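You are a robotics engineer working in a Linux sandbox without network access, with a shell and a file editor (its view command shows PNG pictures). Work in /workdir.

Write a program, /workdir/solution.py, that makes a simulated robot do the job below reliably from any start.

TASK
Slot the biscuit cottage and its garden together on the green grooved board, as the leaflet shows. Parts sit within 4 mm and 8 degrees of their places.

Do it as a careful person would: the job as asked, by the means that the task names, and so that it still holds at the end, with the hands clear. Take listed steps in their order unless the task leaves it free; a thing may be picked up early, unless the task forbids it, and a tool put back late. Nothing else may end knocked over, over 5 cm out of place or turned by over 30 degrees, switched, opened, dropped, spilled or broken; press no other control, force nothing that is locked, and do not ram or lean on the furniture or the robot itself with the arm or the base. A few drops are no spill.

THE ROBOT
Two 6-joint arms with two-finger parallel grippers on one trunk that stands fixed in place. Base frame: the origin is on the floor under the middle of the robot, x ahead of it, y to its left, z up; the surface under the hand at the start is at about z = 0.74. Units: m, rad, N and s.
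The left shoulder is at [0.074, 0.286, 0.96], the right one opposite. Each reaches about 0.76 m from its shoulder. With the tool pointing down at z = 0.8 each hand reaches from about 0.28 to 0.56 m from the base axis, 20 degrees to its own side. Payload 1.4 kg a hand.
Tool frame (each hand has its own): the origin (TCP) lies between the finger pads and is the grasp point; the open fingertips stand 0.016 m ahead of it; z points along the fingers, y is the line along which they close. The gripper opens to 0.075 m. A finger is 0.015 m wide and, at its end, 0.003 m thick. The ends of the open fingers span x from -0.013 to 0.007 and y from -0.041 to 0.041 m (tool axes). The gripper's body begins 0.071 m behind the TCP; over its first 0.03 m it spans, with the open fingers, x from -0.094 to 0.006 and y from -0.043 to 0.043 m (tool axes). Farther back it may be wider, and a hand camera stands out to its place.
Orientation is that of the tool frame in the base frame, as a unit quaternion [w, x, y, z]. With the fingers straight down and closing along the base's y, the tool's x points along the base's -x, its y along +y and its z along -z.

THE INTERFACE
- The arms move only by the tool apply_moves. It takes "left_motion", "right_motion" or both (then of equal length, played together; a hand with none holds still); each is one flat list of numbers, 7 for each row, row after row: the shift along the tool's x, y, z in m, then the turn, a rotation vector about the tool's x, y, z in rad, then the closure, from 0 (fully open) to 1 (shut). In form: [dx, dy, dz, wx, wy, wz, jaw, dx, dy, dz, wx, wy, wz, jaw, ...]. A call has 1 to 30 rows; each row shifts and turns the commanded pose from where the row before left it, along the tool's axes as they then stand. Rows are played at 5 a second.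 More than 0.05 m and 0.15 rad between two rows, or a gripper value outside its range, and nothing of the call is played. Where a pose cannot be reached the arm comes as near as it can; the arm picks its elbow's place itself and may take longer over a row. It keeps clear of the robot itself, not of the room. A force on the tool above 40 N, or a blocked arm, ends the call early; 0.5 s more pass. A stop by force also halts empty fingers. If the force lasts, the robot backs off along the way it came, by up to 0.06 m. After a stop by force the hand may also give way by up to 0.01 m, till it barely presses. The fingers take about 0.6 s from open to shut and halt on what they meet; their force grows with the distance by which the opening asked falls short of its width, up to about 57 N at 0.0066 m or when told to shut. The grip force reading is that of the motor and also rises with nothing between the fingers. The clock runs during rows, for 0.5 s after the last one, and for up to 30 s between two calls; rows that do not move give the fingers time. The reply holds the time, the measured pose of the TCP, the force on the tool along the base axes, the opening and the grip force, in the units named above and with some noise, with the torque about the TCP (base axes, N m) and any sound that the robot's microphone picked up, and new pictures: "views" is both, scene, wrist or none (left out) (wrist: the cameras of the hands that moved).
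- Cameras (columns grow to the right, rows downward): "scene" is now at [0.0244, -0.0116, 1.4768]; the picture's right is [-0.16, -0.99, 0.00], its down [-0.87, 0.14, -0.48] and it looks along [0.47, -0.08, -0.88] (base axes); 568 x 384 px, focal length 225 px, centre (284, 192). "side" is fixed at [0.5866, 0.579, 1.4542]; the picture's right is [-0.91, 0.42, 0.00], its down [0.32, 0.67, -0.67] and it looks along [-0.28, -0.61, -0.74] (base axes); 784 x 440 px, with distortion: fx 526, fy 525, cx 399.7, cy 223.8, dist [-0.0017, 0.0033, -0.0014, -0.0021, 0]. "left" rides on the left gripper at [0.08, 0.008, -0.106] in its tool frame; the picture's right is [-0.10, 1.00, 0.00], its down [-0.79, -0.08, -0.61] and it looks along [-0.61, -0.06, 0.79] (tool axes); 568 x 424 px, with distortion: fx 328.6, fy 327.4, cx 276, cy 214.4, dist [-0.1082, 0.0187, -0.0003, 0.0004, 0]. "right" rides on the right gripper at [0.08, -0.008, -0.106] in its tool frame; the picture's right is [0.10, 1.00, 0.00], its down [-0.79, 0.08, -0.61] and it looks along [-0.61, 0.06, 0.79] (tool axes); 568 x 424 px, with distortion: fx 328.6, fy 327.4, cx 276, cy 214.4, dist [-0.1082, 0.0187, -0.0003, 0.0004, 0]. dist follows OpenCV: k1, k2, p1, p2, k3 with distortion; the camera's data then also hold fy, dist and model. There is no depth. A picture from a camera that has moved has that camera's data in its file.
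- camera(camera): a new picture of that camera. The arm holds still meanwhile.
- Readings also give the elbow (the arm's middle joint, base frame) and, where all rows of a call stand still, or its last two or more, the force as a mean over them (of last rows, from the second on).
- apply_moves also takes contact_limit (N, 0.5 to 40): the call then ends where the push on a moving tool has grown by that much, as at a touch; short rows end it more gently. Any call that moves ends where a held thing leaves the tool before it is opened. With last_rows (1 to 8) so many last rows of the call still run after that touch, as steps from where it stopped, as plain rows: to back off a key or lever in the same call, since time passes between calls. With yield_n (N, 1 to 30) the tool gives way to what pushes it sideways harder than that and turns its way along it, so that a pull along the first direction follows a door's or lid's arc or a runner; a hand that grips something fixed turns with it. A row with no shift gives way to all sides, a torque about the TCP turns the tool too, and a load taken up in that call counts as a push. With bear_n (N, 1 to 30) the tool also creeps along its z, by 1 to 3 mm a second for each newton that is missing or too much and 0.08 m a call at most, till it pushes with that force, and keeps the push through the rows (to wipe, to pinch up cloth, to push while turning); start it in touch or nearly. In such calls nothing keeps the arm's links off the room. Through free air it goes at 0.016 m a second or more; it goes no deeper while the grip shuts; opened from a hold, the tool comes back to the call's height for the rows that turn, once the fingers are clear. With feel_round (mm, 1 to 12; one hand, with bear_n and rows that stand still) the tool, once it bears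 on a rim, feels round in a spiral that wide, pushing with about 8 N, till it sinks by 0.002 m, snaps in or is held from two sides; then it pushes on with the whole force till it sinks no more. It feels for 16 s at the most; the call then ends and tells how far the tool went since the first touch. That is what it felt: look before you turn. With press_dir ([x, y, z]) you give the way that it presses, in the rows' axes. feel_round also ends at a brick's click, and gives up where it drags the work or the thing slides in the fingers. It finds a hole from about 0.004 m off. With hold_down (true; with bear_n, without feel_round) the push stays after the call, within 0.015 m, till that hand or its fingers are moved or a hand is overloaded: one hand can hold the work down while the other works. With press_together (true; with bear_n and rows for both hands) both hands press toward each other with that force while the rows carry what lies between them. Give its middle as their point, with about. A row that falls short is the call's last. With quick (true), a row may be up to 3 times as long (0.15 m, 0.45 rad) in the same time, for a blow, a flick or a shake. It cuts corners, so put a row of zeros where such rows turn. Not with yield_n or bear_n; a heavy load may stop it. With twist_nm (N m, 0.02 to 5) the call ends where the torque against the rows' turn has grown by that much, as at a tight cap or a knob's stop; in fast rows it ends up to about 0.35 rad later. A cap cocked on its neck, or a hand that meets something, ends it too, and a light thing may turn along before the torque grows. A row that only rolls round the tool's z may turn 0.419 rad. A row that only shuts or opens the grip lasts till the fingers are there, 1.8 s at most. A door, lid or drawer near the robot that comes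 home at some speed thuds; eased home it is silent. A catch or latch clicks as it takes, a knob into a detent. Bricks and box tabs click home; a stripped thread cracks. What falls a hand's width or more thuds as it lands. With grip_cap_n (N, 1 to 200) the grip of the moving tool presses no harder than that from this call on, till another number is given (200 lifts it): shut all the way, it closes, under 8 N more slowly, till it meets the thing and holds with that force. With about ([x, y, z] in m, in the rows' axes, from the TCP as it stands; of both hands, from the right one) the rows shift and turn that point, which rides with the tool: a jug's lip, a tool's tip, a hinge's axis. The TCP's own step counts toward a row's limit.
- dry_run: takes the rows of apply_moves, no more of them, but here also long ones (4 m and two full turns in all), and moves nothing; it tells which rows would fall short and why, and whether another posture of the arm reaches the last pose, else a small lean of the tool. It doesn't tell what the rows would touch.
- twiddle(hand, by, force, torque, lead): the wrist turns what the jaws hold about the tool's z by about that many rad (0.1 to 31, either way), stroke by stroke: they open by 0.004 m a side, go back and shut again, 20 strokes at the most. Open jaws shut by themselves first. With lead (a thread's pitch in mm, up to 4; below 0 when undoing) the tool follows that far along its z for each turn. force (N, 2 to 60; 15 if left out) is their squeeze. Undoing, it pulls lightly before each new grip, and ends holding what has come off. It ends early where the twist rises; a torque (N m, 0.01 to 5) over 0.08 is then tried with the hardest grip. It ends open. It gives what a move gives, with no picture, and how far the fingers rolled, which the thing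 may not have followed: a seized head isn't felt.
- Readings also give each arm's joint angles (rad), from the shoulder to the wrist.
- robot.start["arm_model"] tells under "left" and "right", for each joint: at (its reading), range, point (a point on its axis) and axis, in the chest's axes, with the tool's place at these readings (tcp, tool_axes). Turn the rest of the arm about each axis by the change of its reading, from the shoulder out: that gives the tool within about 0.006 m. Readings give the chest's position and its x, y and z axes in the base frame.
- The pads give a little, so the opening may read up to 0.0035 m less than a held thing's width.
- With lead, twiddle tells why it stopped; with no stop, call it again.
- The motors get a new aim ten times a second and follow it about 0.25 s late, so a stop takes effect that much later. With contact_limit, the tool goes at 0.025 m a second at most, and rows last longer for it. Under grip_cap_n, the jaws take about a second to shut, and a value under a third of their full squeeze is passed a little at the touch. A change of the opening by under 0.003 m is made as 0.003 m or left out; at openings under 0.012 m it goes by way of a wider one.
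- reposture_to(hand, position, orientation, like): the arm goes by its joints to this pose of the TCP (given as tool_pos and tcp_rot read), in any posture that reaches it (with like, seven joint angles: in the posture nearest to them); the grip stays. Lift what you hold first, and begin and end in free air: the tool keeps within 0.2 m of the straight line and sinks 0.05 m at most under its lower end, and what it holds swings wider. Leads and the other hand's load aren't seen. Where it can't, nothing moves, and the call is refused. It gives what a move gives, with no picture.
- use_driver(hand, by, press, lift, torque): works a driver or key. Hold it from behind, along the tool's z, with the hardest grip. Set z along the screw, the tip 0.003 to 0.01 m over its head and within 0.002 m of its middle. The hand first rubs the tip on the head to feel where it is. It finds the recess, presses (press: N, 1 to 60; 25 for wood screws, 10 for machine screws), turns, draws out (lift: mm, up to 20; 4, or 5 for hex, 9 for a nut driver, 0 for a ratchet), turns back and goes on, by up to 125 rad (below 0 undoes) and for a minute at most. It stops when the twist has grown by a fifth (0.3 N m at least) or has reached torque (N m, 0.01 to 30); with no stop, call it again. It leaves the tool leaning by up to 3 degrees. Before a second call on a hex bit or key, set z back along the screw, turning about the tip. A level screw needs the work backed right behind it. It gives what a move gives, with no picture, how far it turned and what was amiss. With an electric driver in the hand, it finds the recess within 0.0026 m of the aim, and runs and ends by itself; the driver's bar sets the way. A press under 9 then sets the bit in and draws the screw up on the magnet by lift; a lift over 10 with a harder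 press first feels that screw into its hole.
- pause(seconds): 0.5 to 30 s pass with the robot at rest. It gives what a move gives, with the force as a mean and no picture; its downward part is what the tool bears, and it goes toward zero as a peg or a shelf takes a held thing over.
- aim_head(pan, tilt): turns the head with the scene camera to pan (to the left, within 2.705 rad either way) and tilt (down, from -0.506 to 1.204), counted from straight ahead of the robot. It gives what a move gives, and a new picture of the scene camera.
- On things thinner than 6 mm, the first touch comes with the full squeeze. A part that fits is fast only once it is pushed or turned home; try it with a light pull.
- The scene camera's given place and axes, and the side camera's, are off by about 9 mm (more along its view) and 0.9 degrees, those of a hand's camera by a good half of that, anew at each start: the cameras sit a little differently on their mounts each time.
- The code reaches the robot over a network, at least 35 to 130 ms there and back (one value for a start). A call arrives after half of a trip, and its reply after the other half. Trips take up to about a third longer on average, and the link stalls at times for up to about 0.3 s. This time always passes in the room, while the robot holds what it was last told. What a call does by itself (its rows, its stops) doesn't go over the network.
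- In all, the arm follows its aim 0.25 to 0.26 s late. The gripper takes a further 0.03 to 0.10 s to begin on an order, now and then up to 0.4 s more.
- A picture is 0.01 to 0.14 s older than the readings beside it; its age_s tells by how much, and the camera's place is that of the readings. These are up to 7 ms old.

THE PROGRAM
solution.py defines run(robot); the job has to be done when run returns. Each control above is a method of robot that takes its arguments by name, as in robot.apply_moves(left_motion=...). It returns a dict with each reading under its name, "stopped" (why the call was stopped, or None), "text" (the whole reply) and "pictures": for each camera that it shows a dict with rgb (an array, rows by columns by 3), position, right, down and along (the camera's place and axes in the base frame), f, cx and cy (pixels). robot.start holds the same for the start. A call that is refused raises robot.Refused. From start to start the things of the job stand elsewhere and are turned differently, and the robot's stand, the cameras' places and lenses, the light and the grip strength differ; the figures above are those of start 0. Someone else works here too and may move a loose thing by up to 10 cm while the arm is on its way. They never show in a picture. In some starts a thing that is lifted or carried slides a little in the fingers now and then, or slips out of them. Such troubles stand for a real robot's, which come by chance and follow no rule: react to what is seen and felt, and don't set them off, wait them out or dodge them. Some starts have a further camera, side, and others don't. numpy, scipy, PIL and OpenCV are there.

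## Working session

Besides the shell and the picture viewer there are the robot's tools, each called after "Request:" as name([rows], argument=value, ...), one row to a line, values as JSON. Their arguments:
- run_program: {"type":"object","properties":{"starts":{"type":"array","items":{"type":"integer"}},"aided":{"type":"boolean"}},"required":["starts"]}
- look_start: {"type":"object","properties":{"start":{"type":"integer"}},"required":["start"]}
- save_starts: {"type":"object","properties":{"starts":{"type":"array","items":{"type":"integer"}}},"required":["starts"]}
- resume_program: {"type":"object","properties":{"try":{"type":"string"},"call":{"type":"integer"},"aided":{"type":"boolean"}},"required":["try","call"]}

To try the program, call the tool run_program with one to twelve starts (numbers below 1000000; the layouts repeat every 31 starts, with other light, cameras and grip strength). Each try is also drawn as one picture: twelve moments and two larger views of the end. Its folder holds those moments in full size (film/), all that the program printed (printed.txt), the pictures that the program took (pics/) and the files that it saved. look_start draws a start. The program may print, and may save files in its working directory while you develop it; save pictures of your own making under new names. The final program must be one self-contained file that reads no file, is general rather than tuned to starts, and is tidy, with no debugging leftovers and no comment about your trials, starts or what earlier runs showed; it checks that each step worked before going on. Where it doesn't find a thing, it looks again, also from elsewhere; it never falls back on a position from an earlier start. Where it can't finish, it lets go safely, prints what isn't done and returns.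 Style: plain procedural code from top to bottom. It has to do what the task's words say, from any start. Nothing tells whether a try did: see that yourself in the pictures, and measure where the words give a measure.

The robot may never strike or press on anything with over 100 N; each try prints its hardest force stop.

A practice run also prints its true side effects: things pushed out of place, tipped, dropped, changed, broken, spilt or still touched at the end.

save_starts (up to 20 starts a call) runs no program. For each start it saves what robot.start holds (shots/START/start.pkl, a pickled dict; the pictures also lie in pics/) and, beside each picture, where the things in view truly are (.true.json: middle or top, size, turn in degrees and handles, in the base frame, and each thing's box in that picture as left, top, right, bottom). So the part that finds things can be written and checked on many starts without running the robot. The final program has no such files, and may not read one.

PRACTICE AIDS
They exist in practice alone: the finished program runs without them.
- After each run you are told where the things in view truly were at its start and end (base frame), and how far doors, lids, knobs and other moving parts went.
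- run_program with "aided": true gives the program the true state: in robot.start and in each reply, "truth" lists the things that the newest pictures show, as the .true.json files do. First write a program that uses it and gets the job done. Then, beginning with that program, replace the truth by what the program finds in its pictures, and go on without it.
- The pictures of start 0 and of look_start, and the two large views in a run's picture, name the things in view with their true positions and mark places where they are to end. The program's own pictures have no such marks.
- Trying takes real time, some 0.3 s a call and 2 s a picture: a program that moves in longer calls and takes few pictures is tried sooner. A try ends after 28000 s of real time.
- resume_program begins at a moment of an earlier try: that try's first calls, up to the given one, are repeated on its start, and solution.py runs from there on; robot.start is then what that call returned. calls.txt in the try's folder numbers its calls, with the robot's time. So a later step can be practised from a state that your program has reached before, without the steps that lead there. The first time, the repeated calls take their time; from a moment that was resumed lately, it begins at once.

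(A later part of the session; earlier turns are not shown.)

```bash
cd /workdir && cat src/j_job.py
```

```text
# ---------------------------------------------------------------- taking and setting parts

IN_HAND = spread(1.5, 0.6, 1.5, 0.6, 2, 0.6)
SLIDES = (spread(4, 0.3, 4, 0.5, 6, 0.5), spread(10, 0.5, 10, 2, 18, 2))
PRESSED = spread(0.7, 0.2, 0.7, 0.4, 4, 0.4)
SETTLED = spread(0.8, 0.8, 0.8, 1.5, 1, 1)
THIN = 12 * MM


def jostle(world, plate):
    """Allows for a loose plate having shifted a little under a part."""
    if plate:
        loosen(world, plate, on_table(0.7, 0.4))


def standoff(world, hand, name, tool, opening):
    """The pose, just clear of the part, from which the fingers slide straight onto it at this tool pose."""
    shoulder, around = shoulder_of(world, hand), surroundings(world, [name])
    part, out = cKDTree(skin_of(bodies_of(world, [name]))), way_out(pose_of(world, name))
    options = [(-np.inf, shift(*out * 0.02) @ tool)]
    for way in (out, unit(out - tool[:3, 2]), -tool[:3, 2]):
        room = 12 * MM
        for far in np.arange(0.02, 0.11, 0.01):
            pose = shift(*way * far) @ tool
            if strain(world, hand, pose) == np.inf:
                break
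            joints = joints_for(shoulder, pose)
            room = min(room, arm_gap(world, around, hand, joints, opening))
            clear = min(part.query(skin_of(arm_bodies(shoulder, joints, 0)[:2]))[0].min(), 18 * MM)
            options.append((room + clear - far / 20, pose))
    return max(options, key=lambda option: option[0])[1]


def squeeze(world, hand, grip, kind):
    """Shuts the fingers gently: to a capped force or, on a biscuit's faces, where a cap is overshot, to set openings."""
    if grip["width"] > THIN:
        set_opening(world, hand, 0)
        for _ in range(4):
            width = world["reading"][hand + "_grip_width"]
            play(world, hand, [world["aim"][hand]], grip_cap_n=4 if kind == "gumdrop" else 10)
            if width - world["reading"][hand + "_grip_width"] < MM:
                break
        return
    for short in (1.0, 1.4, 1.8, 2.2, 2.6):
        for opening in (THIN + 2 * MM, grip["width"] - short * MM):
            set_opening(world, hand, opening)
            play(world, hand, [world["aim"][hand]] * 3, grip_cap_n=200)
        if world["reading"][hand + "_gripper_force"] > 3.5:
            break


def holding(world, hand, grip):
    width, force = (world["reading"][hand + key] for key in ("_grip_width", "_gripper_force"))
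    return -5 * MM < width - grip["width"] < 4 * MM and (force > 1.5 or grip["width"] > THIN)


def still_there(world, hand, name):
    """Looks at a thing once more before this hand goes down to it, if need be with the other hand too."""
    return (fits(track(world, look(world, hand), name, NUDGED))
            or watch(world, other(hand), showing(world, name))
            and fits(track(world, look(world, other(hand)), name, NUDGED)))


def take(world, plan):
    """Looks for the part once more, grips it and lifts it out of its seat; True if the hand then holds it."""
    hand, grip, name = plan["hand"], plan["grip"], plan["pick"]["name"]
    kind, group = world["things"][name]["kind"], world["things"][name]["parent"] or name
    opening, tool = opening_for(grip, 8 * MM), plan["pick"]["likeness"] @ grip["tool"]
    planned = pose_of(world, name) @ tool
    away = standoff(world, hand, name, planned, opening) @ inv(planned)
    if not travel(world, hand, joints_for(shoulder_of(world, hand), away @ planned), opening):
        return False
    if not still_there(world, hand, group):
        seek(world, group)
        return False
    goal = pose_of(world, name) @ tool
    if np.linalg.norm(to_six(inv(planned) @ goal) * (1, 1, 1, 0.1, 0.1, 0.1)) > 12 * MM:
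        return False
    arrived = (reach(world, hand, away @ goal, np.array([3, 1.2, 6]) * MM)
               and reach(world, hand, shift(*away[:3, 3] * 0.35) @ goal, np.array([3, 1.2, 4]) * MM, 2)
               and reach(world, hand, goal, np.array([2, 1, 1.5]) * MM, 3))
    if arrived:
        squeeze(world, hand, grip, kind)
    if not (arrived and holding(world, hand, grip)):
        set_opening(world, hand, opening)
        relax(world, hand)
        reach(world, hand, away @ goal, 6 * MM)
        if not inspect(world, name):
            seek(world, name)
        return False
    out = way_out(pose_of(world, name))
    off = to_six(inv(goal) @ pose_of(world, hand)) * (1, 0, 1, 0, 1, 0)
    world["things"][name].update(parent=hand, local=inv(grip["tool"] @ from_six(off)))
    reset_unknowns(world, name, own_axes(world, name, IN_HAND))
    jostle(world, plan["pick"]["parent"])
    reach(world, hand, shift(*out * (plan["pick"]["entry"] + HOVER + 4 * MM)) @ pose_of(world, hand), 4 * MM)
    return True


def target_of(world, seat):
    """The pose in which a part is let go in this seat."""
    return pose_of(world, seat["parent"]) @ seat["local"] @ seat["tilt"] @ seat["likeness"]


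def offset_from(world, name, target, way):
    """How high the part is above the target pose, and the most that a point near its foot is aside of it."""
    skin = SKINS[world["things"][name]["kind"]]
    points = skin[skin[:, 2] < 30 * MM][::7]
    off = carry(pose_of(world, name), points) - carry(target, points)
    return (off @ way).mean(), np.linalg.norm(off - np.outer(off @ way, way), axis=1).max()


def line_up(world, hand, name, seat, way):
    """Brings the held part to rest just above its seat, checking each step with the hand's camera; True if it is then in line."""
    for _ in range(8):
        height, aside = offset_from(world, name, target_of(world, seat), way)
        if aside < 0.9 * MM and height < seat["entry"] + 8 * MM:
            return True
        hover = shift(*way * np.clip(height - MM, seat["entry"] + 4 * MM, seat["entry"] + 7 * MM))
        if not glide(world, hand, hover @ target_of(world, seat) @ inv(world["things"][name]["local"])):
            return False
        if seat["parent"]:
            track(world, look(world, hand), seat["parent"])
    return offset_from(world, name, target_of(world, seat), way)[1] < 2.5 * MM


def lower(world, hand, name, target, way):
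    """Feeds the held part in step by step; True once it is down.

    Where slots or holes catch, it is raised and centred, or swayed under a light push. On a groove's rim
    that would only tip it in the fingers."""
    goal = target @ inv(world["things"][name]["local"])
    height, centrings, sways = offset_from(world, name, target, way)[0], 0, 0
    while height > 1.2 * MM:
        step = min(5.5 * MM, height + 2 * MM)
        if not glide(world, hand, shift(*way * (height - step)) @ goal, 4 * MM):
            return False
        before, (height, aside) = height, offset_from(world, name, target, way)
        push = -way @ pose_of(world, hand)[:3, :3] @ lead_of(world, hand)[:3]
        if before - height < 0.4 * step and push > 6 * MM * slackness(world, hand):
            if height < 3 * MM:
                break
            if world["things"][name]["kind"] not in ENTRY or sways == 2:
                return False
            if aside > 1.7 * MM and centrings <= sways:
                centrings += 1
                relax(world, hand)
                reach(world, hand, shift(*way * (height + 3 * MM)) @ goal, MM, 3)
            elif aside < 5 * MM:
                sways += 1
                sway(world, hand, target[:3, 0] * (3.5 + sways) * MM, np.cross(way, target[:3, 0]) * 4 * MM)
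            else:
                return False
            height = offset_from(world, name, target, way)[0]
    return True


def look_at_held(world, cameras, name, group, slacks):
    """Measures the held part against what it goes into; tells whether the cameras saw the one, and the other."""
    part_seen = group_seen = False
    for camera in cameras:
        view = look(world, camera)
        group_seen |= group is None or fits(track(world, view, group, NUDGED))
        part_seen |= fits(track(world, view, name, () if part_seen else slacks))
    return part_seen, group_seen


def misfit(world, name, place):
    """How far a part is from this place on what it stands on: its middle in mm, and its turn in degrees."""
    kind, off = world["things"][name]["kind"], inv(place) @ world["things"][name]["local"]
    middle = (SKINS[kind].min(0) + SKINS[kind].max(0)) / 2
    turned = min(np.linalg.norm(to_six(off @ likeness)[3:]) for likeness in likenesses(kind))
    return np.linalg.norm(carry(off, middle) - middle) / MM, (np.arccos(min(off[2, 2], 1)) if kind == "gumdrop" else turned) / DEG


def in_place(world, name, place):
    away, turned = misfit(world, name, place)
    return away < 3.5 and turned < 7


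def has_stayed(world, name, seat, camera):
    """Checks that a part sits where it was let go; it takes views from three sides to tell that it does not."""
    kind, local = world["things"][name]["kind"], seat["local"] @ seat["likeness"]
    for needed in (GOOD_SHARE, 0.6, 0.6):
        put(world, name, kind, seat["parent"], local, SETTLED if seat["parent"] else own_axes(world, name, on_table(3, 2)))
        share = confirm(world, look(world, camera), name)
        if (share or 0) >= needed and (seat["parent"] is None or in_place(world, name, local)):
            return True
        unlike = pose_of(world, camera + " camera")[:3, 3]
        camera = next((hand for hand in (other(camera), camera)
                       if watch(world, hand, [name], (0.2, 0.3), (25, 75), unlike)), camera)
    return fits(share) or inspect(world, name) or seek(world, name)


def let_go(world, hand, grip, name, seat, camera):
    """Opens the fingers, draws them clear and looks at the part."""
    opening = opening_for(grip, 4 * MM)
    set_opening(world, hand, opening)
    play(world, hand, [], grip_cap_n=200)
    put(world, name, world["things"][name]["kind"], seat["parent"], seat["local"] @ seat["likeness"], SETTLED)
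    jostle(world, seat["parent"])
    reach(world, hand, standoff(world, hand, name, pose_of(world, hand), opening), 6 * MM, 2)
    has_stayed(world, name, seat, camera)


def set_in(world, hand, grip, name, seat):
    """Carries the held part to a seat, feeds it in and, once it is seen to be down, lets go; False if it does not get so far."""
    group, way = seat["parent"], way_out(pose_of(world, seat["parent"]) @ seat["local"])
    hover = shift(*way * (seat["entry"] + HOVER + 3 * MM)) @ target_of(world, seat) @ grip["tool"]
    if not travel(world, hand, joints_for(shoulder_of(world, hand), hover)):
        return False
    cameras, misses = [hand], 0
    for _ in range(4):
        if not holding(world, hand, grip):
            return False
        unlike = pose_of(world, cameras[0] + " camera")[:3, 3]
        cameras = [other(hand)] * watch(world, other(hand), [name], unlike=unlike) + [hand]
        part_seen, group_seen = look_at_held(world, cameras, name, group, SLIDES)
        misses += not group_seen
        if misses == 2:
            seek(world, group)
            return False
        if np.linalg.norm(to_six(world["things"][name]["local"] @ grip["tool"]) * (1, 1, 1, 0.06, 0.06, 0.06)) > 12 * MM:
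            return False
        if not (part_seen and group_seen and line_up(world, hand, name, seat, way)):
            continue
        down = lower(world, hand, name, target_of(world, seat), way)
        relax(world, hand)
        jostle(world, group)
        loosen(world, name, own_axes(world, name, PRESSED))
        if holding(world, hand, grip) and (down or offset_from(world, name, target_of(world, seat), way)[0] < 6 * MM):
            if not look_at_held(world, cameras[:1], name, group, ())[0]:
                look_at_held(world, cameras, name, group, SLIDES)
            height, aside = offset_from(world, name, target_of(world, seat), way)
            if height < 4.5 * MM and aside < 4 * MM:
                let_go(world, hand, grip, name, seat, cameras[0])
                return True
        rise = seat["entry"] + HOVER + 3 * MM - offset_from(world, name, target_of(world, seat), way)[0]
        reach(world, hand, shift(*way * rise) @ pose_of(world, hand), 4 * MM, 2)
    return False


def deliver(world, plan):
    """Sets the held part in one of its seats or, failing that, anywhere it can wait; True if it got to its seat.

    A part that slips from the fingers is looked for in the seat under it, else all over the table."""
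    hand, name, seat = plan["hand"], plan["pick"]["name"], plan["place"]
    kind = world["things"][name]["kind"]
    for attempt in range(7):
        if not holding(world, hand, plan["grip"]):
            break
        grip = dict(plan["grip"], tool=inv(world["things"][name]["local"]))
        seats = plan["targets"] if attempt < 4 else vacant(world, kind, groove_seats(kind) + table_seats(kind, 3))
        station = best_station(world, {None: surroundings(world, [name])}, hand,
                               stations(world, hand, grip, kind, seats), opening_for(grip, 4 * MM), np.inf)
        seat = station or seat
        if station and set_in(world, hand, grip, name, station):
            return attempt < 4
    if not holding(world, hand, plan["grip"]):
        under = [each for each in (seat, plan["pick"]) if each["parent"] and np.linalg.norm(
            (target_of(world, each) - pose_of(world, name))[:3, 3] * (1, 1, 0.2)) < 0.02]
        if under:
            let_go(world, hand, plan["grip"], name, under[0], other(hand))
        else:
            set_opening(world, hand, opening_for(plan["grip"], 4 * MM))
            relax(world, hand)
            seek(world, name)
    return False


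# ---------------------------------------------------------------- sliding things into reach

RAKE_OPENING = {"board": 2 * MM, "roof": 66 * MM, "gumdrop": 8 * MM}
RAKE_SLACK = {"board": 6 * MM, "roof": 3 * MM, "gumdrop": 6 * MM}
SLIDE_LENGTHS = {"board": (0.04, 0.08), "roof": (0.05, 0.08), "gumdrop": (0.04, 0.07, 0.11, 0.15, 0.2)}
NEAREST_EDGE, MOST_DRAWN, AWKWARD = 0.19, 0.045, 2.5


def rake_options(kind, axis):
    """Where in a thing's frame the fingertips can slide it along this axis: behind a rail of the board, in a
    roof's two holes, or low down behind a gumdrop. Each option is a tool pose and its cost."""
    fingers = skin_of([{"pose": shift(y=side * RAKE_OPENING[kind] / 2), "solids": FINGERS[side]} for side in (-1, 1)])
    across, ball = np.cross(UP, axis), kind == "gumdrop"
    for lean, tilt, heading in product(np.arange(-50, 51, 10) if ball else np.arange(-30, 31, 15),
                                       np.arange(-70, 71, 5) if ball else [0], (0, 90, 180, 270)):
        tool = (turn(*across * lean * DEG) @ turn(*axis * tilt * DEG)
                @ turn(z=np.arctan2(axis[1], axis[0]) + heading * DEG) @ DOWN)
        cost, tips = (lean ** 2 + tilt ** 2) * DEG ** 2, carry(tool, fingers)
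        floor = tips[:, 2].min()
        tips = tips[tips[:, 2] < floor + {"board": 9, "roof": 1, "gumdrop": 20}[kind] * MM]
        ahead = tips @ axis + ball * np.interp((tips[:, 2] - floor) / MM + 3, *GUMDROP.T[::-1]) * MM
        touch = tips[ahead > ahead.max() - 2 * MM].mean(0)
        front = axis * ahead.max() + across * (touch @ across) + UP * floor
        if kind == "board":
            for rail in SHAPES["board"][1:1 + len(BOARD_GROOVES)]:
                low, high = np.sort(carry(rail["frame"], rail["box"]), 0)
                point = np.clip(-axis, low + 7 * MM * np.abs(across), high - 7 * MM * np.abs(across))
                yield shift(*point + 2.5 * MM * UP - RAKE_SLACK[kind] * axis - front) @ tool, cost + abs(point @ across) / 0.02
        elif kind == "roof" and abs(tool[0, 1]) > 0.99:
            yield shift(*3 * MM * UP - front) @ tool, cost
        elif ball and touch[2] - floor < 14 * MM and touch @ tool[:3, 2] > 0:
            yield shift(*3 * MM * UP - RAKE_SLACK[kind] * axis - front) @ tool, cost + heading % 180 / 200


def above(tool):
    return shift(z=0.014) @ tool @ shift(z=-0.025)


def plan_rake(world, name, axis, distance):
    """Each hand and tool pose, in the thing's frame, with the room to slide it so far along this axis; best first."""
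    kind, pose, options = world["things"][name]["kind"], pose_of(world, name), []
    with_it, without_it = surroundings(world, []), surroundings(world, [name, *children(world, name)])
    stroke = [shift(*axis * far) for far in np.arange(distance + RAKE_SLACK[kind], 0, -0.02)]
    for (tool, cost), hand in product(rake_options(kind, axis), HANDS):
        options.append((cost + max(strain(world, hand, pose @ each) for each in (tool, stroke[0] @ tool, above(tool))), hand, tool))
    for cost, hand, tool in sorted(options, key=lambda option: option[0]):
        shoulder = shoulder_of(world, hand)
        checks = [(above(tool), with_it, 6 * MM), (tool, without_it if kind == "roof" else with_it, MM)]
        if cost < np.inf and all(arm_gap(world, around, hand, joints_for(shoulder, pose @ each), RAKE_OPENING[kind]) > least
                                 for each, around, least in checks + [(step @ tool, without_it, 2 * MM) for step in stroke]):
            yield hand, tool


def rake(world, name, axis, distance):
    """Slides a thing along one of its own axes with the fingertips and looks where it went; False if no hand gets there."""
    kind, planned = world["things"][name]["kind"], pose_of(world, name)
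    for hand, tool in islice(plan_rake(world, name, axis, distance), 4):
        if travel(world, hand, joints_for(shoulder_of(world, hand), planned @ above(tool)), RAKE_OPENING[kind]):
            break
    else:
        return False
    if not still_there(world, hand, name):
        return seek(world, name)
    pose = pose_of(world, name)
    way, start = pose[:3, :3] @ axis, pose @ tool
    if (np.linalg.norm((pose - planned)[:3, 3]) < 8 * MM and reach(world, hand, shift(z=0.014) @ start, 1.5 * MM)
            and reach(world, hand, start, 1.2 * MM, 2)):
        for far in np.linspace(0, distance + RAKE_SLACK[kind], int(distance / 0.025) + 3)[1:]:
            lag = glide(world, hand, shift(*way * far) @ start, 4 * MM) and far - (pose_of(world, hand) - start)[:3, 3] @ way
            if not lag or lag > 0.025:
                break
        else:
            play(world, hand, [shift(*way * lag) @ world["aim"][hand]], 4 * MM)
    moved = way * max((pose_of(world, hand) - start)[:3, 3] @ way - RAKE_SLACK[kind], 0)
    relax(world, hand)
    world["drawn"] += moved * (name == "board")
    lay_down(world, name, shift(*moved) @ pose)
    for clear in (shift(*0.012 * UP - 4 * MM * way) @ pose_of(world, hand), shift(*moved) @ pose @ above(tool)):
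        glide(world, hand, clear)
    return still_there(world, hand, name) or seek(world, name)


def free_slides(world, name):
    """The straight slides of a thing that bump into nothing and that a hand can do, as axis and distance.

    Those that end most in the open come first."""
    kind, pose, group = world["things"][name]["kind"], pose_of(world, name), [name, *children(world, name)]
    skin, around, slides = skin_of(bodies_of(world, group))[::5], surroundings(world, group), []
    least = min(gap(around, skin, np.zeros(len(skin))) - MM, 4 * MM)
    if kind == "gumdrop":
        axes = [turn(z=angle)[:3, 0] @ pose[:3, :3] for angle in np.arange(0, 360, 5) * DEG]
    else:
        axes = [turn(z=angle)[:3, 0].round() for angle in np.arange(0, 360, 90) * DEG]
    for number, axis in enumerate(axes):
        for distance in SLIDE_LENGTHS[kind]:
            track = np.concatenate([skin + pose[:3, :3] @ axis * far for far in np.arange(distance, 0, -0.01)])
            if track[:, 0].min() < min(NEAREST_EDGE, skin[:, 0].min()) or gap(around, track, np.zeros(len(track))) < least:
                break
            end = carry(pose, axis * distance)
            crowding = max(0.07 - around["things"].query(end)[0], 0) + 2 * max(0.06 - end[1] + world["wall"], 0)
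            slides.append((crowding + abs(end[0] - 0.35) / 4 + distance / 6, number, distance))
    possible = cache(lambda number, distance: any(plan_rake(world, name, axes[number], distance)))
    return ((axes[number], distance) for _, number, distance in sorted(slides)
            if possible(number, 0.0) and possible(number, distance))


def hardship(world, kind, sources, targets):
    """The cost of the best move between these seats, up to a limit."""
    plan = plan_move(world, kind, sources, targets)
    return min(plan["cost"], 10) if plan else 10


def ease_reach(world, kind, names, place):
    """Slides a loose part that is hard to pick up, or else the board, to where the hands do better; False if nothing helps."""
    targets, sources = seats_for(kind, place), seats_of(world, names)
    loose = [name for name in names if kind in RAKE_OPENING and world["things"][name]["parent"] is None]
    stuck = bool(loose) and hardship(world, kind, sources, sources) > DETOUR
    for name in loose if stuck else ["board"]:
        thing, options = world["things"][name], []
        home = thing["local"]
        for axis, distance in chain([(UP, 0.0)], islice(free_slides(world, name), 8)):
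            thing["local"] = home @ shift(*axis * distance)
            sources = seats_of(world, [name] if stuck else names)
            hard_end = sources if stuck else targets
            cost = min(hardship(world, kind, sources, targets), hardship(world, kind, hard_end, hard_end) + 2 * DETOUR)
            thing["local"] = home
            too_far = not stuck and np.linalg.norm(world["drawn"] + home[:3, :3] @ axis * distance) > MOST_DRAWN
            options.append((cost + (0.7 + too_far if distance else 0), axis, distance))
            if stuck and cost < 1:
                break
        for cost, axis, distance in sorted(options[1:], key=lambda option: option[0]):
            if cost < options[0][0] and rake(world, name, axis, distance):
                return True
    return False


def return_board(world):
    """Slides the board back to within a few centimetres of where it was, as long as that makes headway."""
    away = np.inf
    while MOST_DRAWN < np.linalg.norm(world["drawn"]) < away - 5 * MM:
        drawn, away = world["drawn"] @ pose_of(world, "board")[:3, :3], np.linalg.norm(world["drawn"])
        axis = -np.sign(drawn) * (np.abs(drawn) == np.abs(drawn).max())
        rake(world, "board", axis, min(abs(drawn @ axis) - 0.02, 0.07))
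```

```bash
cd /workdir && cp -r src src_v6 && cat src/a_head.py && cat src/g_plan.py
```

```text
"""Slots the biscuit cottage and its garden together on the grooved board."""
from functools import cache
from itertools import chain, islice, product

import cv2
import numpy as np
from scipy.spatial import ConvexHull, cKDTree
from scipy.spatial.transform import Rotation

MM = 0.001
DEG = np.pi / 180
TABLE_Z = 0.74
HANDS = ("left", "right")


# ---------------------------------------------------------------- poses (4 x 4)

def shift(x=0.0, y=0.0, z=0.0):
    pose = np.eye(4)
    pose[:3, 3] = x, y, z
    return pose


def turn(x=0.0, y=0.0, z=0.0):
    pose = np.eye(4)
    pose[:3, :3] = cv2.Rodrigues(np.array([x, y, z], float))[0]
    return pose


def from_six(six):
    return shift(*six[:3]) @ turn(*six[3:])


def to_six(pose):
    return np.r_[pose[:3, 3], Rotation.from_matrix(pose[:3, :3]).as_rotvec()]


def inv(pose):
    back = np.eye(4)
    back[:3, :3] = pose[:3, :3].T
    back[:3, 3] = -pose[:3, :3].T @ pose[:3, 3]
    return back


def carry(pose, points):
    return points @ pose[:3, :3].T + pose[:3, 3]


def adjoint(pose):
    """Takes a small motion (shift, turn) from the pose's own axes to the outer ones."""
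    matrix = np.kron(np.eye(2), pose[:3, :3])
    matrix[:3, 3:] = np.cross(pose[:3, 3], pose[:3, :3].T).T
    return matrix


def unit(vectors):
    return vectors / np.maximum(np.linalg.norm(vectors, axis=-1, keepdims=True), 1e-12)


# ---------------------------------------------------------------- keeping clear

ARM_PADS = np.concatenate([np.full(len(solid["skin"]), solid["pad"])
                           for body in arm_bodies(np.eye(4), np.zeros(6), 0) for solid in body["solids"]])
HAND_POINTS = len(skin_of(arm_bodies(np.eye(4), np.zeros(6), 0)[:4]))
UP = np.array([0.0, 0.0, 1.0])
FAR, ROBOT_FRONT = 0.04, 0.115
ROBOT_PLATE = np.array([(-1, -0.45, 0.797), (0.168, 0.45, 0.854)])


def other(hand):
    return HANDS[1 - HANDS.index(hand)]


def mark_room(world):
    """Boxes to keep out of: the table, the robot's plate and mast, the wall, and what may stand left of and behind the kit."""
    points = np.r_[world["corners"], skin_of(bodies_of(world, PLATES))]
    points = points[points[:, 2] > TABLE_Z / 2]
    world["corners"] = np.array([points.min(0), points.max(0)])
    back, left = world["corners"][1, :2] + (0.015, 0.04)
    world["room"] = np.array(
        [[(-1, -1, 0), (2, 1, TABLE_Z - 0.008)], ROBOT_PLATE,
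         [(-1, -0.05, 0), (0.01, 0.05, 2)], [(-1, -2, 0), (2, world["wall"] - 2 * MM, 2)],
         [(0.15, left, 0), (2, 1, TABLE_Z + 0.02)], [(pose_of(world, "house rack")[0, 3] - 0.09, left + 0.025, 0), (2, 1, 0.9)]]
        + [[(back + 0.4 * height, world["leaflet"], 0), (2, 1, TABLE_Z + height + 0.06)] for height in np.arange(0, 0.25, 0.03)])


def is_free(world, point):
    """Whether the table at this point lies outside the boxes to keep out of."""
    point = np.r_[point[:2], TABLE_Z + 0.01]
    return not ((world["room"][:, 0] < point) & (point < world["room"][:, 1])).all(1).any()


def surroundings(world, without, arms=()):
    """What a hand has to keep clear of: the room, all things but those named, and these bodies of the other arm."""
    return {"things": cKDTree(skin_of(bodies_of(world, all_but(world, without))), balanced_tree=False),
            "room": world["room"], "arm": cKDTree(skin_of(arms) if arms else [(9, 9, 9)])}


def box_gap(points, box):
    outside = points - np.clip(points, *box)
    return np.sqrt(np.einsum("ij,ij->i", outside, outside).min())


def gap(around, points, pads):
    """The least distance of these padded points from the surroundings, up to FAR."""
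    low, high, least = points.min(0) - FAR, points.max(0) + FAR, FAR
    for tree, margin in ((around["things"], 0.0), (around["arm"], 0.02)):
        limit = least + margin + pads
        near = ((points > tree.mins - limit[:, None]) & (points < tree.maxes + limit[:, None])).all(1)
        if near.any():
            away = tree.query(points[near], eps=0.1, distance_upper_bound=limit[near].max())[0]
            least = min(least, (away - pads[near]).min() - margin)
    for box in around["room"][((around["room"][:, 0] < high) & (around["room"][:, 1] > low)).all(1)]:
        least = min(least, box_gap(points, box))
    return least


def arm_gap(world, around, hand, joints, opening, held=np.zeros((0, 3)), every=1):
    """The room round the arm and round these points that its tool holds.

    The robot keeps off its own plate by its readings, so there the arm also counts as it reads."""
    arm = arm_bodies(shoulder_of(world, hand), joints, opening)
    skin = skin_of(arm)
    room = gap(around, np.r_[skin[::every], carry(arm[2]["pose"], held)], np.r_[ARM_PADS[::every], np.zeros(len(held))])
    if box_gap(skin[::9], ROBOT_PLATE) < 2 * FAR:
        read = skin_of(arm_bodies(SHOULDER[hand], joints - joint_bias(world, hand), opening))
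        room = min(room, box_gap(read, ROBOT_PLATE) - 4 * MM)
    return min(room, skin[:HAND_POINTS, 0].min() - ROBOT_FRONT)


def strain(world, hand, tool):
    """The cost of a tool pose near the arm's limits; infinite beyond them."""
    joints = joints_for(shoulder_of(world, hand), tool) - joint_bias(world, hand)
    spare = leeway(joints)
    return 6 * max(0.0, 0.16 - spare) + 2 * max(0.0, 1.0 - joints[2]) if spare > 0.04 else np.inf


# ---------------------------------------------------------------- choosing a grip

# Where the fingers may close on two edges of a biscuit: the frame of the touch, the width (mm) and the cost.
# A wall is held between its slots, a gable between its peg and the lower side of a tab.
EDGE_GRIPS = {kind: [(shift(z=z * MM), width, cost) for z, width, cost in grips] for kind, grips in {
    "wall": [(57, 60.8, 0.5)], "cleft tree": [(58, 43, 0), (36, 58, 0.1)], "pointed tree": [(58, 43, 0), (36, 58, 0.2)],
    "toadstool": [(25, 44, 0)], "frog": [(38, 42, 0)], "gate": [(27, 44, 0), (33, 44, 0.3)],
    "fence": [(25, 68, 0), (31, 68, 0.3)]}.items()}
EDGE_GRIPS["gable"] = [(shift(z=100 * MM) @ turn(y=side * SLOPE) @ spot(side * 18.5, 0, 10.5, 0), 62, 0) for side in (-1, 1)]
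FINGER_ROOM = {"wall": 2.4}
# x and z (mm) of spots where they may pinch its faces, and the cost: the gripper cannot shut softly on so thin a thing.
FACE_GRIPS = {
    "wall": [(0, 50, 1.0), (18, 50, 1.1), (47, 48, 1.6)], "gable": [(0, 86, 1.0), (22, 76, 1.2), (45, 55, 1.7)],
    "cleft tree": [(11, 58, 1.0), (19, 42, 1.2)], "pointed tree": [(17, 47, 1.2), (22, 32, 1.4)],
    "toadstool": [(0, 39, 1.0)], "frog": [(0, 42, 1.0)], "gate": [(0, 37, 1.0)], "fence": [(0, 30, 1.0), (17, 30, 1.2)],
}
# How far above its place (mm) a part first meets what takes it.
ENTRY = {"gable": 60, "pointed tree": 72, "roof": 13, "gumdrop": 10}
HOVER = 9 * MM
DETOUR = 1.5


def grip_at(tool, width, cost, spare=40, askew=0.0):
    """A grip: the tool's pose in the part's frame, the width held, the room for a finger, how far off level it closes."""
    return {"tool": tool, "width": width * MM, "cost": cost, "spare": spare * MM, "askew": askew}


def grips_for(kind):
    """The ways to hold a part. A gumdrop by the wall or far away can only be pinched askew, to fetch it."""
    grips = []
    for lean in np.arange(-70, 71, 7) * DEG:
        tool, cost, dip = turn(y=lean) @ DOWN, 0.8 * lean ** 2, abs(np.sin(lean))
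        for touch, width, extra in EDGE_GRIPS.get(kind, []):
            grips.append(grip_at(touch @ spot(0, 0, 3 * dip * (kind == "gable"), 90) @ tool @ shift(z=-6 * MM),
                                 width, cost + extra, FINGER_ROOM.get(kind, 40)))
        for x, z, extra in FACE_GRIPS.get(kind, []):
            grips += [grip_at(spot(side * x, 0, z, 0) @ tool, 8, cost + extra) for side in (-1, 1)[not x:]]
        if kind == "roof" and abs(lean) < 50 * DEG:
            grips += [grip_at(spot(x, 0, 0.5 + z + 6.5 * dip, 0) @ tool @ shift(z=-FINGERTIP), 58, 2 * cost + abs(x) / 40 + z)
                      for x, z in ((-14, 0), (0, 0), (14, 0), (0, 2))]
        if kind == "gumdrop" and -57 * DEG < lean < 36 * DEG:
            grips.append(grip_at(shift(z=9.5 * MM) @ tool @ shift(z=(7 - 4 * dip) * MM - FINGERTIP), 24, cost, 6))
            for askew in np.array([-17, -9, 9, 17]) * DEG:
                height = 18.5 * abs(np.sin(askew)) + (4 - dip) * np.cos(lean) + 6.5 * dip
                grips.append(grip_at(shift(z=height * MM) @ turn(x=askew) @ tool @ shift(z=(4 - dip) * MM - FINGERTIP),
                                     24, cost + 14 * askew ** 2, 3.5, askew))
    part, palm = cKDTree(SKINS[kind]), skin_of([{"pose": np.eye(4), "solids": PALM + HAND_CAMERA}])
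    return [grip for grip in grips if part.query(carry(grip["tool"], palm))[0].min() > 10 * MM]


def corner_grips(kind):
    """The ways to hold a biscuit that has fallen flat: its edges leave room only for the fingertips' corners."""
    return [grip_at(touch @ spot(0, -2 * side, 0, 90) @ turn(y=side * lean) @ DOWN
                    @ shift(x=-6.5 * MM * side * min(4 * np.cos(lean), 1), z=-FINGERTIP),
                    width, 1 + extra, FINGER_ROOM.get(kind, 40))
            for touch, width, extra in EDGE_GRIPS.get(kind, []) for side in (-1, 1)
            for lean in np.r_[34:77:7, 90, 104, 118] * DEG]


GRIPS = {kind: grips_for(kind) for kind in ORDER}


def likenesses(kind):
    """The turns that leave a part looking the same."""
    count = 24 if kind == "gumdrop" else 2
    return [turn(z=2 * np.pi * i / count) for i in range(count)]


def opening_for(grip, spare):
    """The fingers' opening with this much to spare on either side, as far as there is room for it."""
    return min(grip["width"] + 2 * min(spare, grip["spare"]), FULL_OPENING)


def way_out(pose):
    """The direction in which a part leaves the seat that it has in this pose."""
    return pose[:3, 2] if pose[2, 2] > 0.7 else UP


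def seat_at(parent, local, entry, cost=0.0, tilt=np.eye(4), name=None):
    """A seat that a part meets entry above it; it is let go there, displaced by tilt."""
    return {"parent": parent, "local": local, "entry": entry, "cost": cost, "tilt": tilt, "name": name}


def seats_for(kind, place):
    """Where the hand needs it, a roof is hooked over its tabs too flat, or a foot set in its groove askew."""
    if kind == "roof":
        hinge = shift(y=29 * MM)
        tilts = [(8 * angle, hinge @ turn(x=-angle) @ inv(hinge)) for angle in np.array([0, 5, 9, 13, 17]) * DEG]
    else:
        angles = (0,) if kind in ENTRY else (0, -4, 4, -7, 7)
        tilts = [(abs(angle) / 4, shift(z=abs(angle) * MM / 4) @ turn(x=angle * DEG)) for angle in angles]
    return [seat_at("board", place, ENTRY.get(kind, RAIL) * MM, cost, tilt) for cost, tilt in tilts]


def stations(world, hand, grip, kind, seats):
    """Each way in which the hand reaches one of these seats with this grip, cheapest first."""
    found, tips = [], np.array(box_corners((-6 * MM, 6 * MM), (-grip["width"] / 2, grip["width"] / 2), [FINGERTIP]))
    for seat in seats:
        pose = pose_of(world, seat["parent"]) @ seat["local"]
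        for likeness in () if grip["askew"] and seat["parent"] else likenesses(kind):
            low = pose @ seat["tilt"] @ likeness @ grip["tool"]
            high = shift(*way_out(pose) * (seat["entry"] + HOVER)) @ low
            cost = strain(world, hand, low) if carry(low, tips)[:, 2].min() > TABLE_Z - MM else np.inf
            cost = max(cost, strain(world, hand, high)) if np.isfinite(cost) else cost
            if np.isfinite(cost):
                found.append(dict(seat, likeness=likeness, tools=(low, high), cost=cost + seat["cost"]))
    return sorted(found, key=lambda station: station["cost"])


def best_station(world, around, hand, found, opening, budget):
    """The cheapest of these stations once the room round the hand is counted in."""
    best = None
    for station in found:
        if station["cost"] >= budget:
            break
        room = min(arm_gap(world, around[station["name"]], hand, joints_for(shoulder_of(world, hand), tool), opening)
                   for tool in station["tools"])
        cost = station["cost"] + (max(0.0, 8 * MM - room) / (5 * MM)) ** 2
        if room > 1.5 * MM and cost < budget:
            best, budget = dict(station, cost=cost), cost
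    return best


def plan_move(world, kind, sources, targets):
    """The best hand and grip for taking a part from one of the sources to one of the targets; None if there is none."""
    options, fallen = [], any(seat["local"][2, 2] < 0.7 for seat in sources)
    for hand in HANDS:
        for grip in GRIPS[kind] + corner_grips(kind) * fallen:
            picks = stations(world, hand, grip, kind, sources)
            places = picks and stations(world, hand, grip, kind, targets)
            if places:
                grip = dict(grip, cost=grip["cost"] + sum(
                    failed["hand"] == hand and np.trace(inv(failed["grip"]["tool"]) @ grip["tool"]) > 3.9
                    for failed in world["failed"]))
                options.append((grip["cost"] + picks[0]["cost"] + places[0]["cost"], hand, grip, picks, places))
    around = {seat["name"]: surroundings(world, [seat["name"]]) for seat in sources}
    best = {"cost": np.inf}
    for least, hand, grip, picks, places in sorted(options, key=lambda option: option[0]):
        if least >= best["cost"]:
            break
        budget = best["cost"] - grip["cost"]
        pick = best_station(world, around, hand, picks, opening_for(grip, 8 * MM), budget - places[0]["cost"])
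        place = pick and best_station(world, {**around, None: around[pick["name"]]}, hand, places,
                                      opening_for(grip, 4 * MM), budget - pick["cost"])
        if place:
            best = {"cost": grip["cost"] + pick["cost"] + place["cost"], "hand": hand, "grip": grip,
                    "pick": pick, "place": place, "targets": targets}
    return best if "hand" in best else None


def resting_pose(kind):
    """How a thing lies on the table, about its middle."""
    return shift(z=4 * MM) @ UPRIGHT @ shift(z=-SKINS[kind][:, 2].mean()) if kind in HALF_OUTLINES else np.eye(4)


def groove_seats(kind):
    """The grooves in which a standing biscuit could wait for a second grip."""
    return [seat_at(parent, spot(x, y, top, heading), RAIL * MM)
            for parent, top, grooves in [("board", LAWN_TOP, BOARD_GROOVES),
                                         *((rack, RACK_TOP, RACK_GROOVES[rack]) for rack in RACK_GROOVES)]
            for owner, x, y, heading in grooves if GROOVE_LENGTH[owner] > GROOVE_LENGTH.get(kind, np.inf) - 4]


def table_seats(kind, cost=0.0, headings=(0, 45, 90, 135), rest=np.eye(4)):
    return [seat_at(None, shift(x, y, TABLE_Z) @ turn(z=heading * DEG) @ rest, 0.0, cost)
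            for x in (0.26, 0.32, 0.38, 0.46) for y in np.arange(-0.3, 0.31, 0.05)
            for heading in headings[:1 if kind == "gumdrop" else None]]


def vacant(world, kind, seats):
    """Those of these seats where the part would touch nothing else."""
    things = surroundings(world, [name for hand in HANDS for name in children(world, hand)])["things"]
    above_rails = SKINS[kind][SKINS[kind][:, 2] > (RAIL + 8) * MM]
    return [seat for seat in seats if things.query(carry(pose_of(world, seat["parent"]) @ seat["local"],
                                                         above_rails if seat["parent"] else SKINS[kind]))[0].min() > 7 * MM]


def seats_of(world, names):
    return [seat_at(world["things"][name]["parent"], world["things"][name]["local"], RAIL * MM, name=name) for name in names]


def plan_righting(world, kind, sources):
    """A move that stands a fallen biscuit up anywhere or else first lays it, top toward the robot, where that can be done."""
    upright = vacant(world, kind, groove_seats(kind) + table_seats(kind, 1))
    flat = vacant(world, kind, table_seats(kind, 0, (-135, -90, -45), resting_pose(kind)))
    plan = plan_move(world, kind, sources, upright)
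    for _ in range(0 if plan else 8):
        plan = plan_move(world, kind, sources, flat)
        if plan is None:
            break
        laid = plan["place"]["local"]
        if plan_move(world, kind, [seat_at(None, laid, 0.0)], upright):
            return dict(plan, targets=[seat_at(None, laid, 0.0)])
        flat, plan = [seat for seat in flat if np.abs(seat["local"] - laid).max() > 0.05], None
    return plan


def plan_route(world, kind, names, place):
    """The next move toward filling this place with one of these parts: straight there, or to a resting seat."""
    sources = seats_of(world, names)
    best = plan_move(world, kind, sources, seats_for(kind, place))
    if best is None or best["cost"] > 2 * DETOUR:
        rests = []
        for seat in vacant(world, kind, groove_seats(kind) or table_seats(kind)):
            onward = plan_move(world, kind, [seat], seats_for(kind, place))
            if onward:
                rests.append(dict(seat, cost=onward["cost"] + DETOUR))
        first = plan_move(world, kind, sources, rests)
        if first and (best is None or first["cost"] < best["cost"]):
            best = first
    return plan_righting(world, kind, sources) if best is None and sources[0]["local"][2, 2] < 0.7 else best
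```

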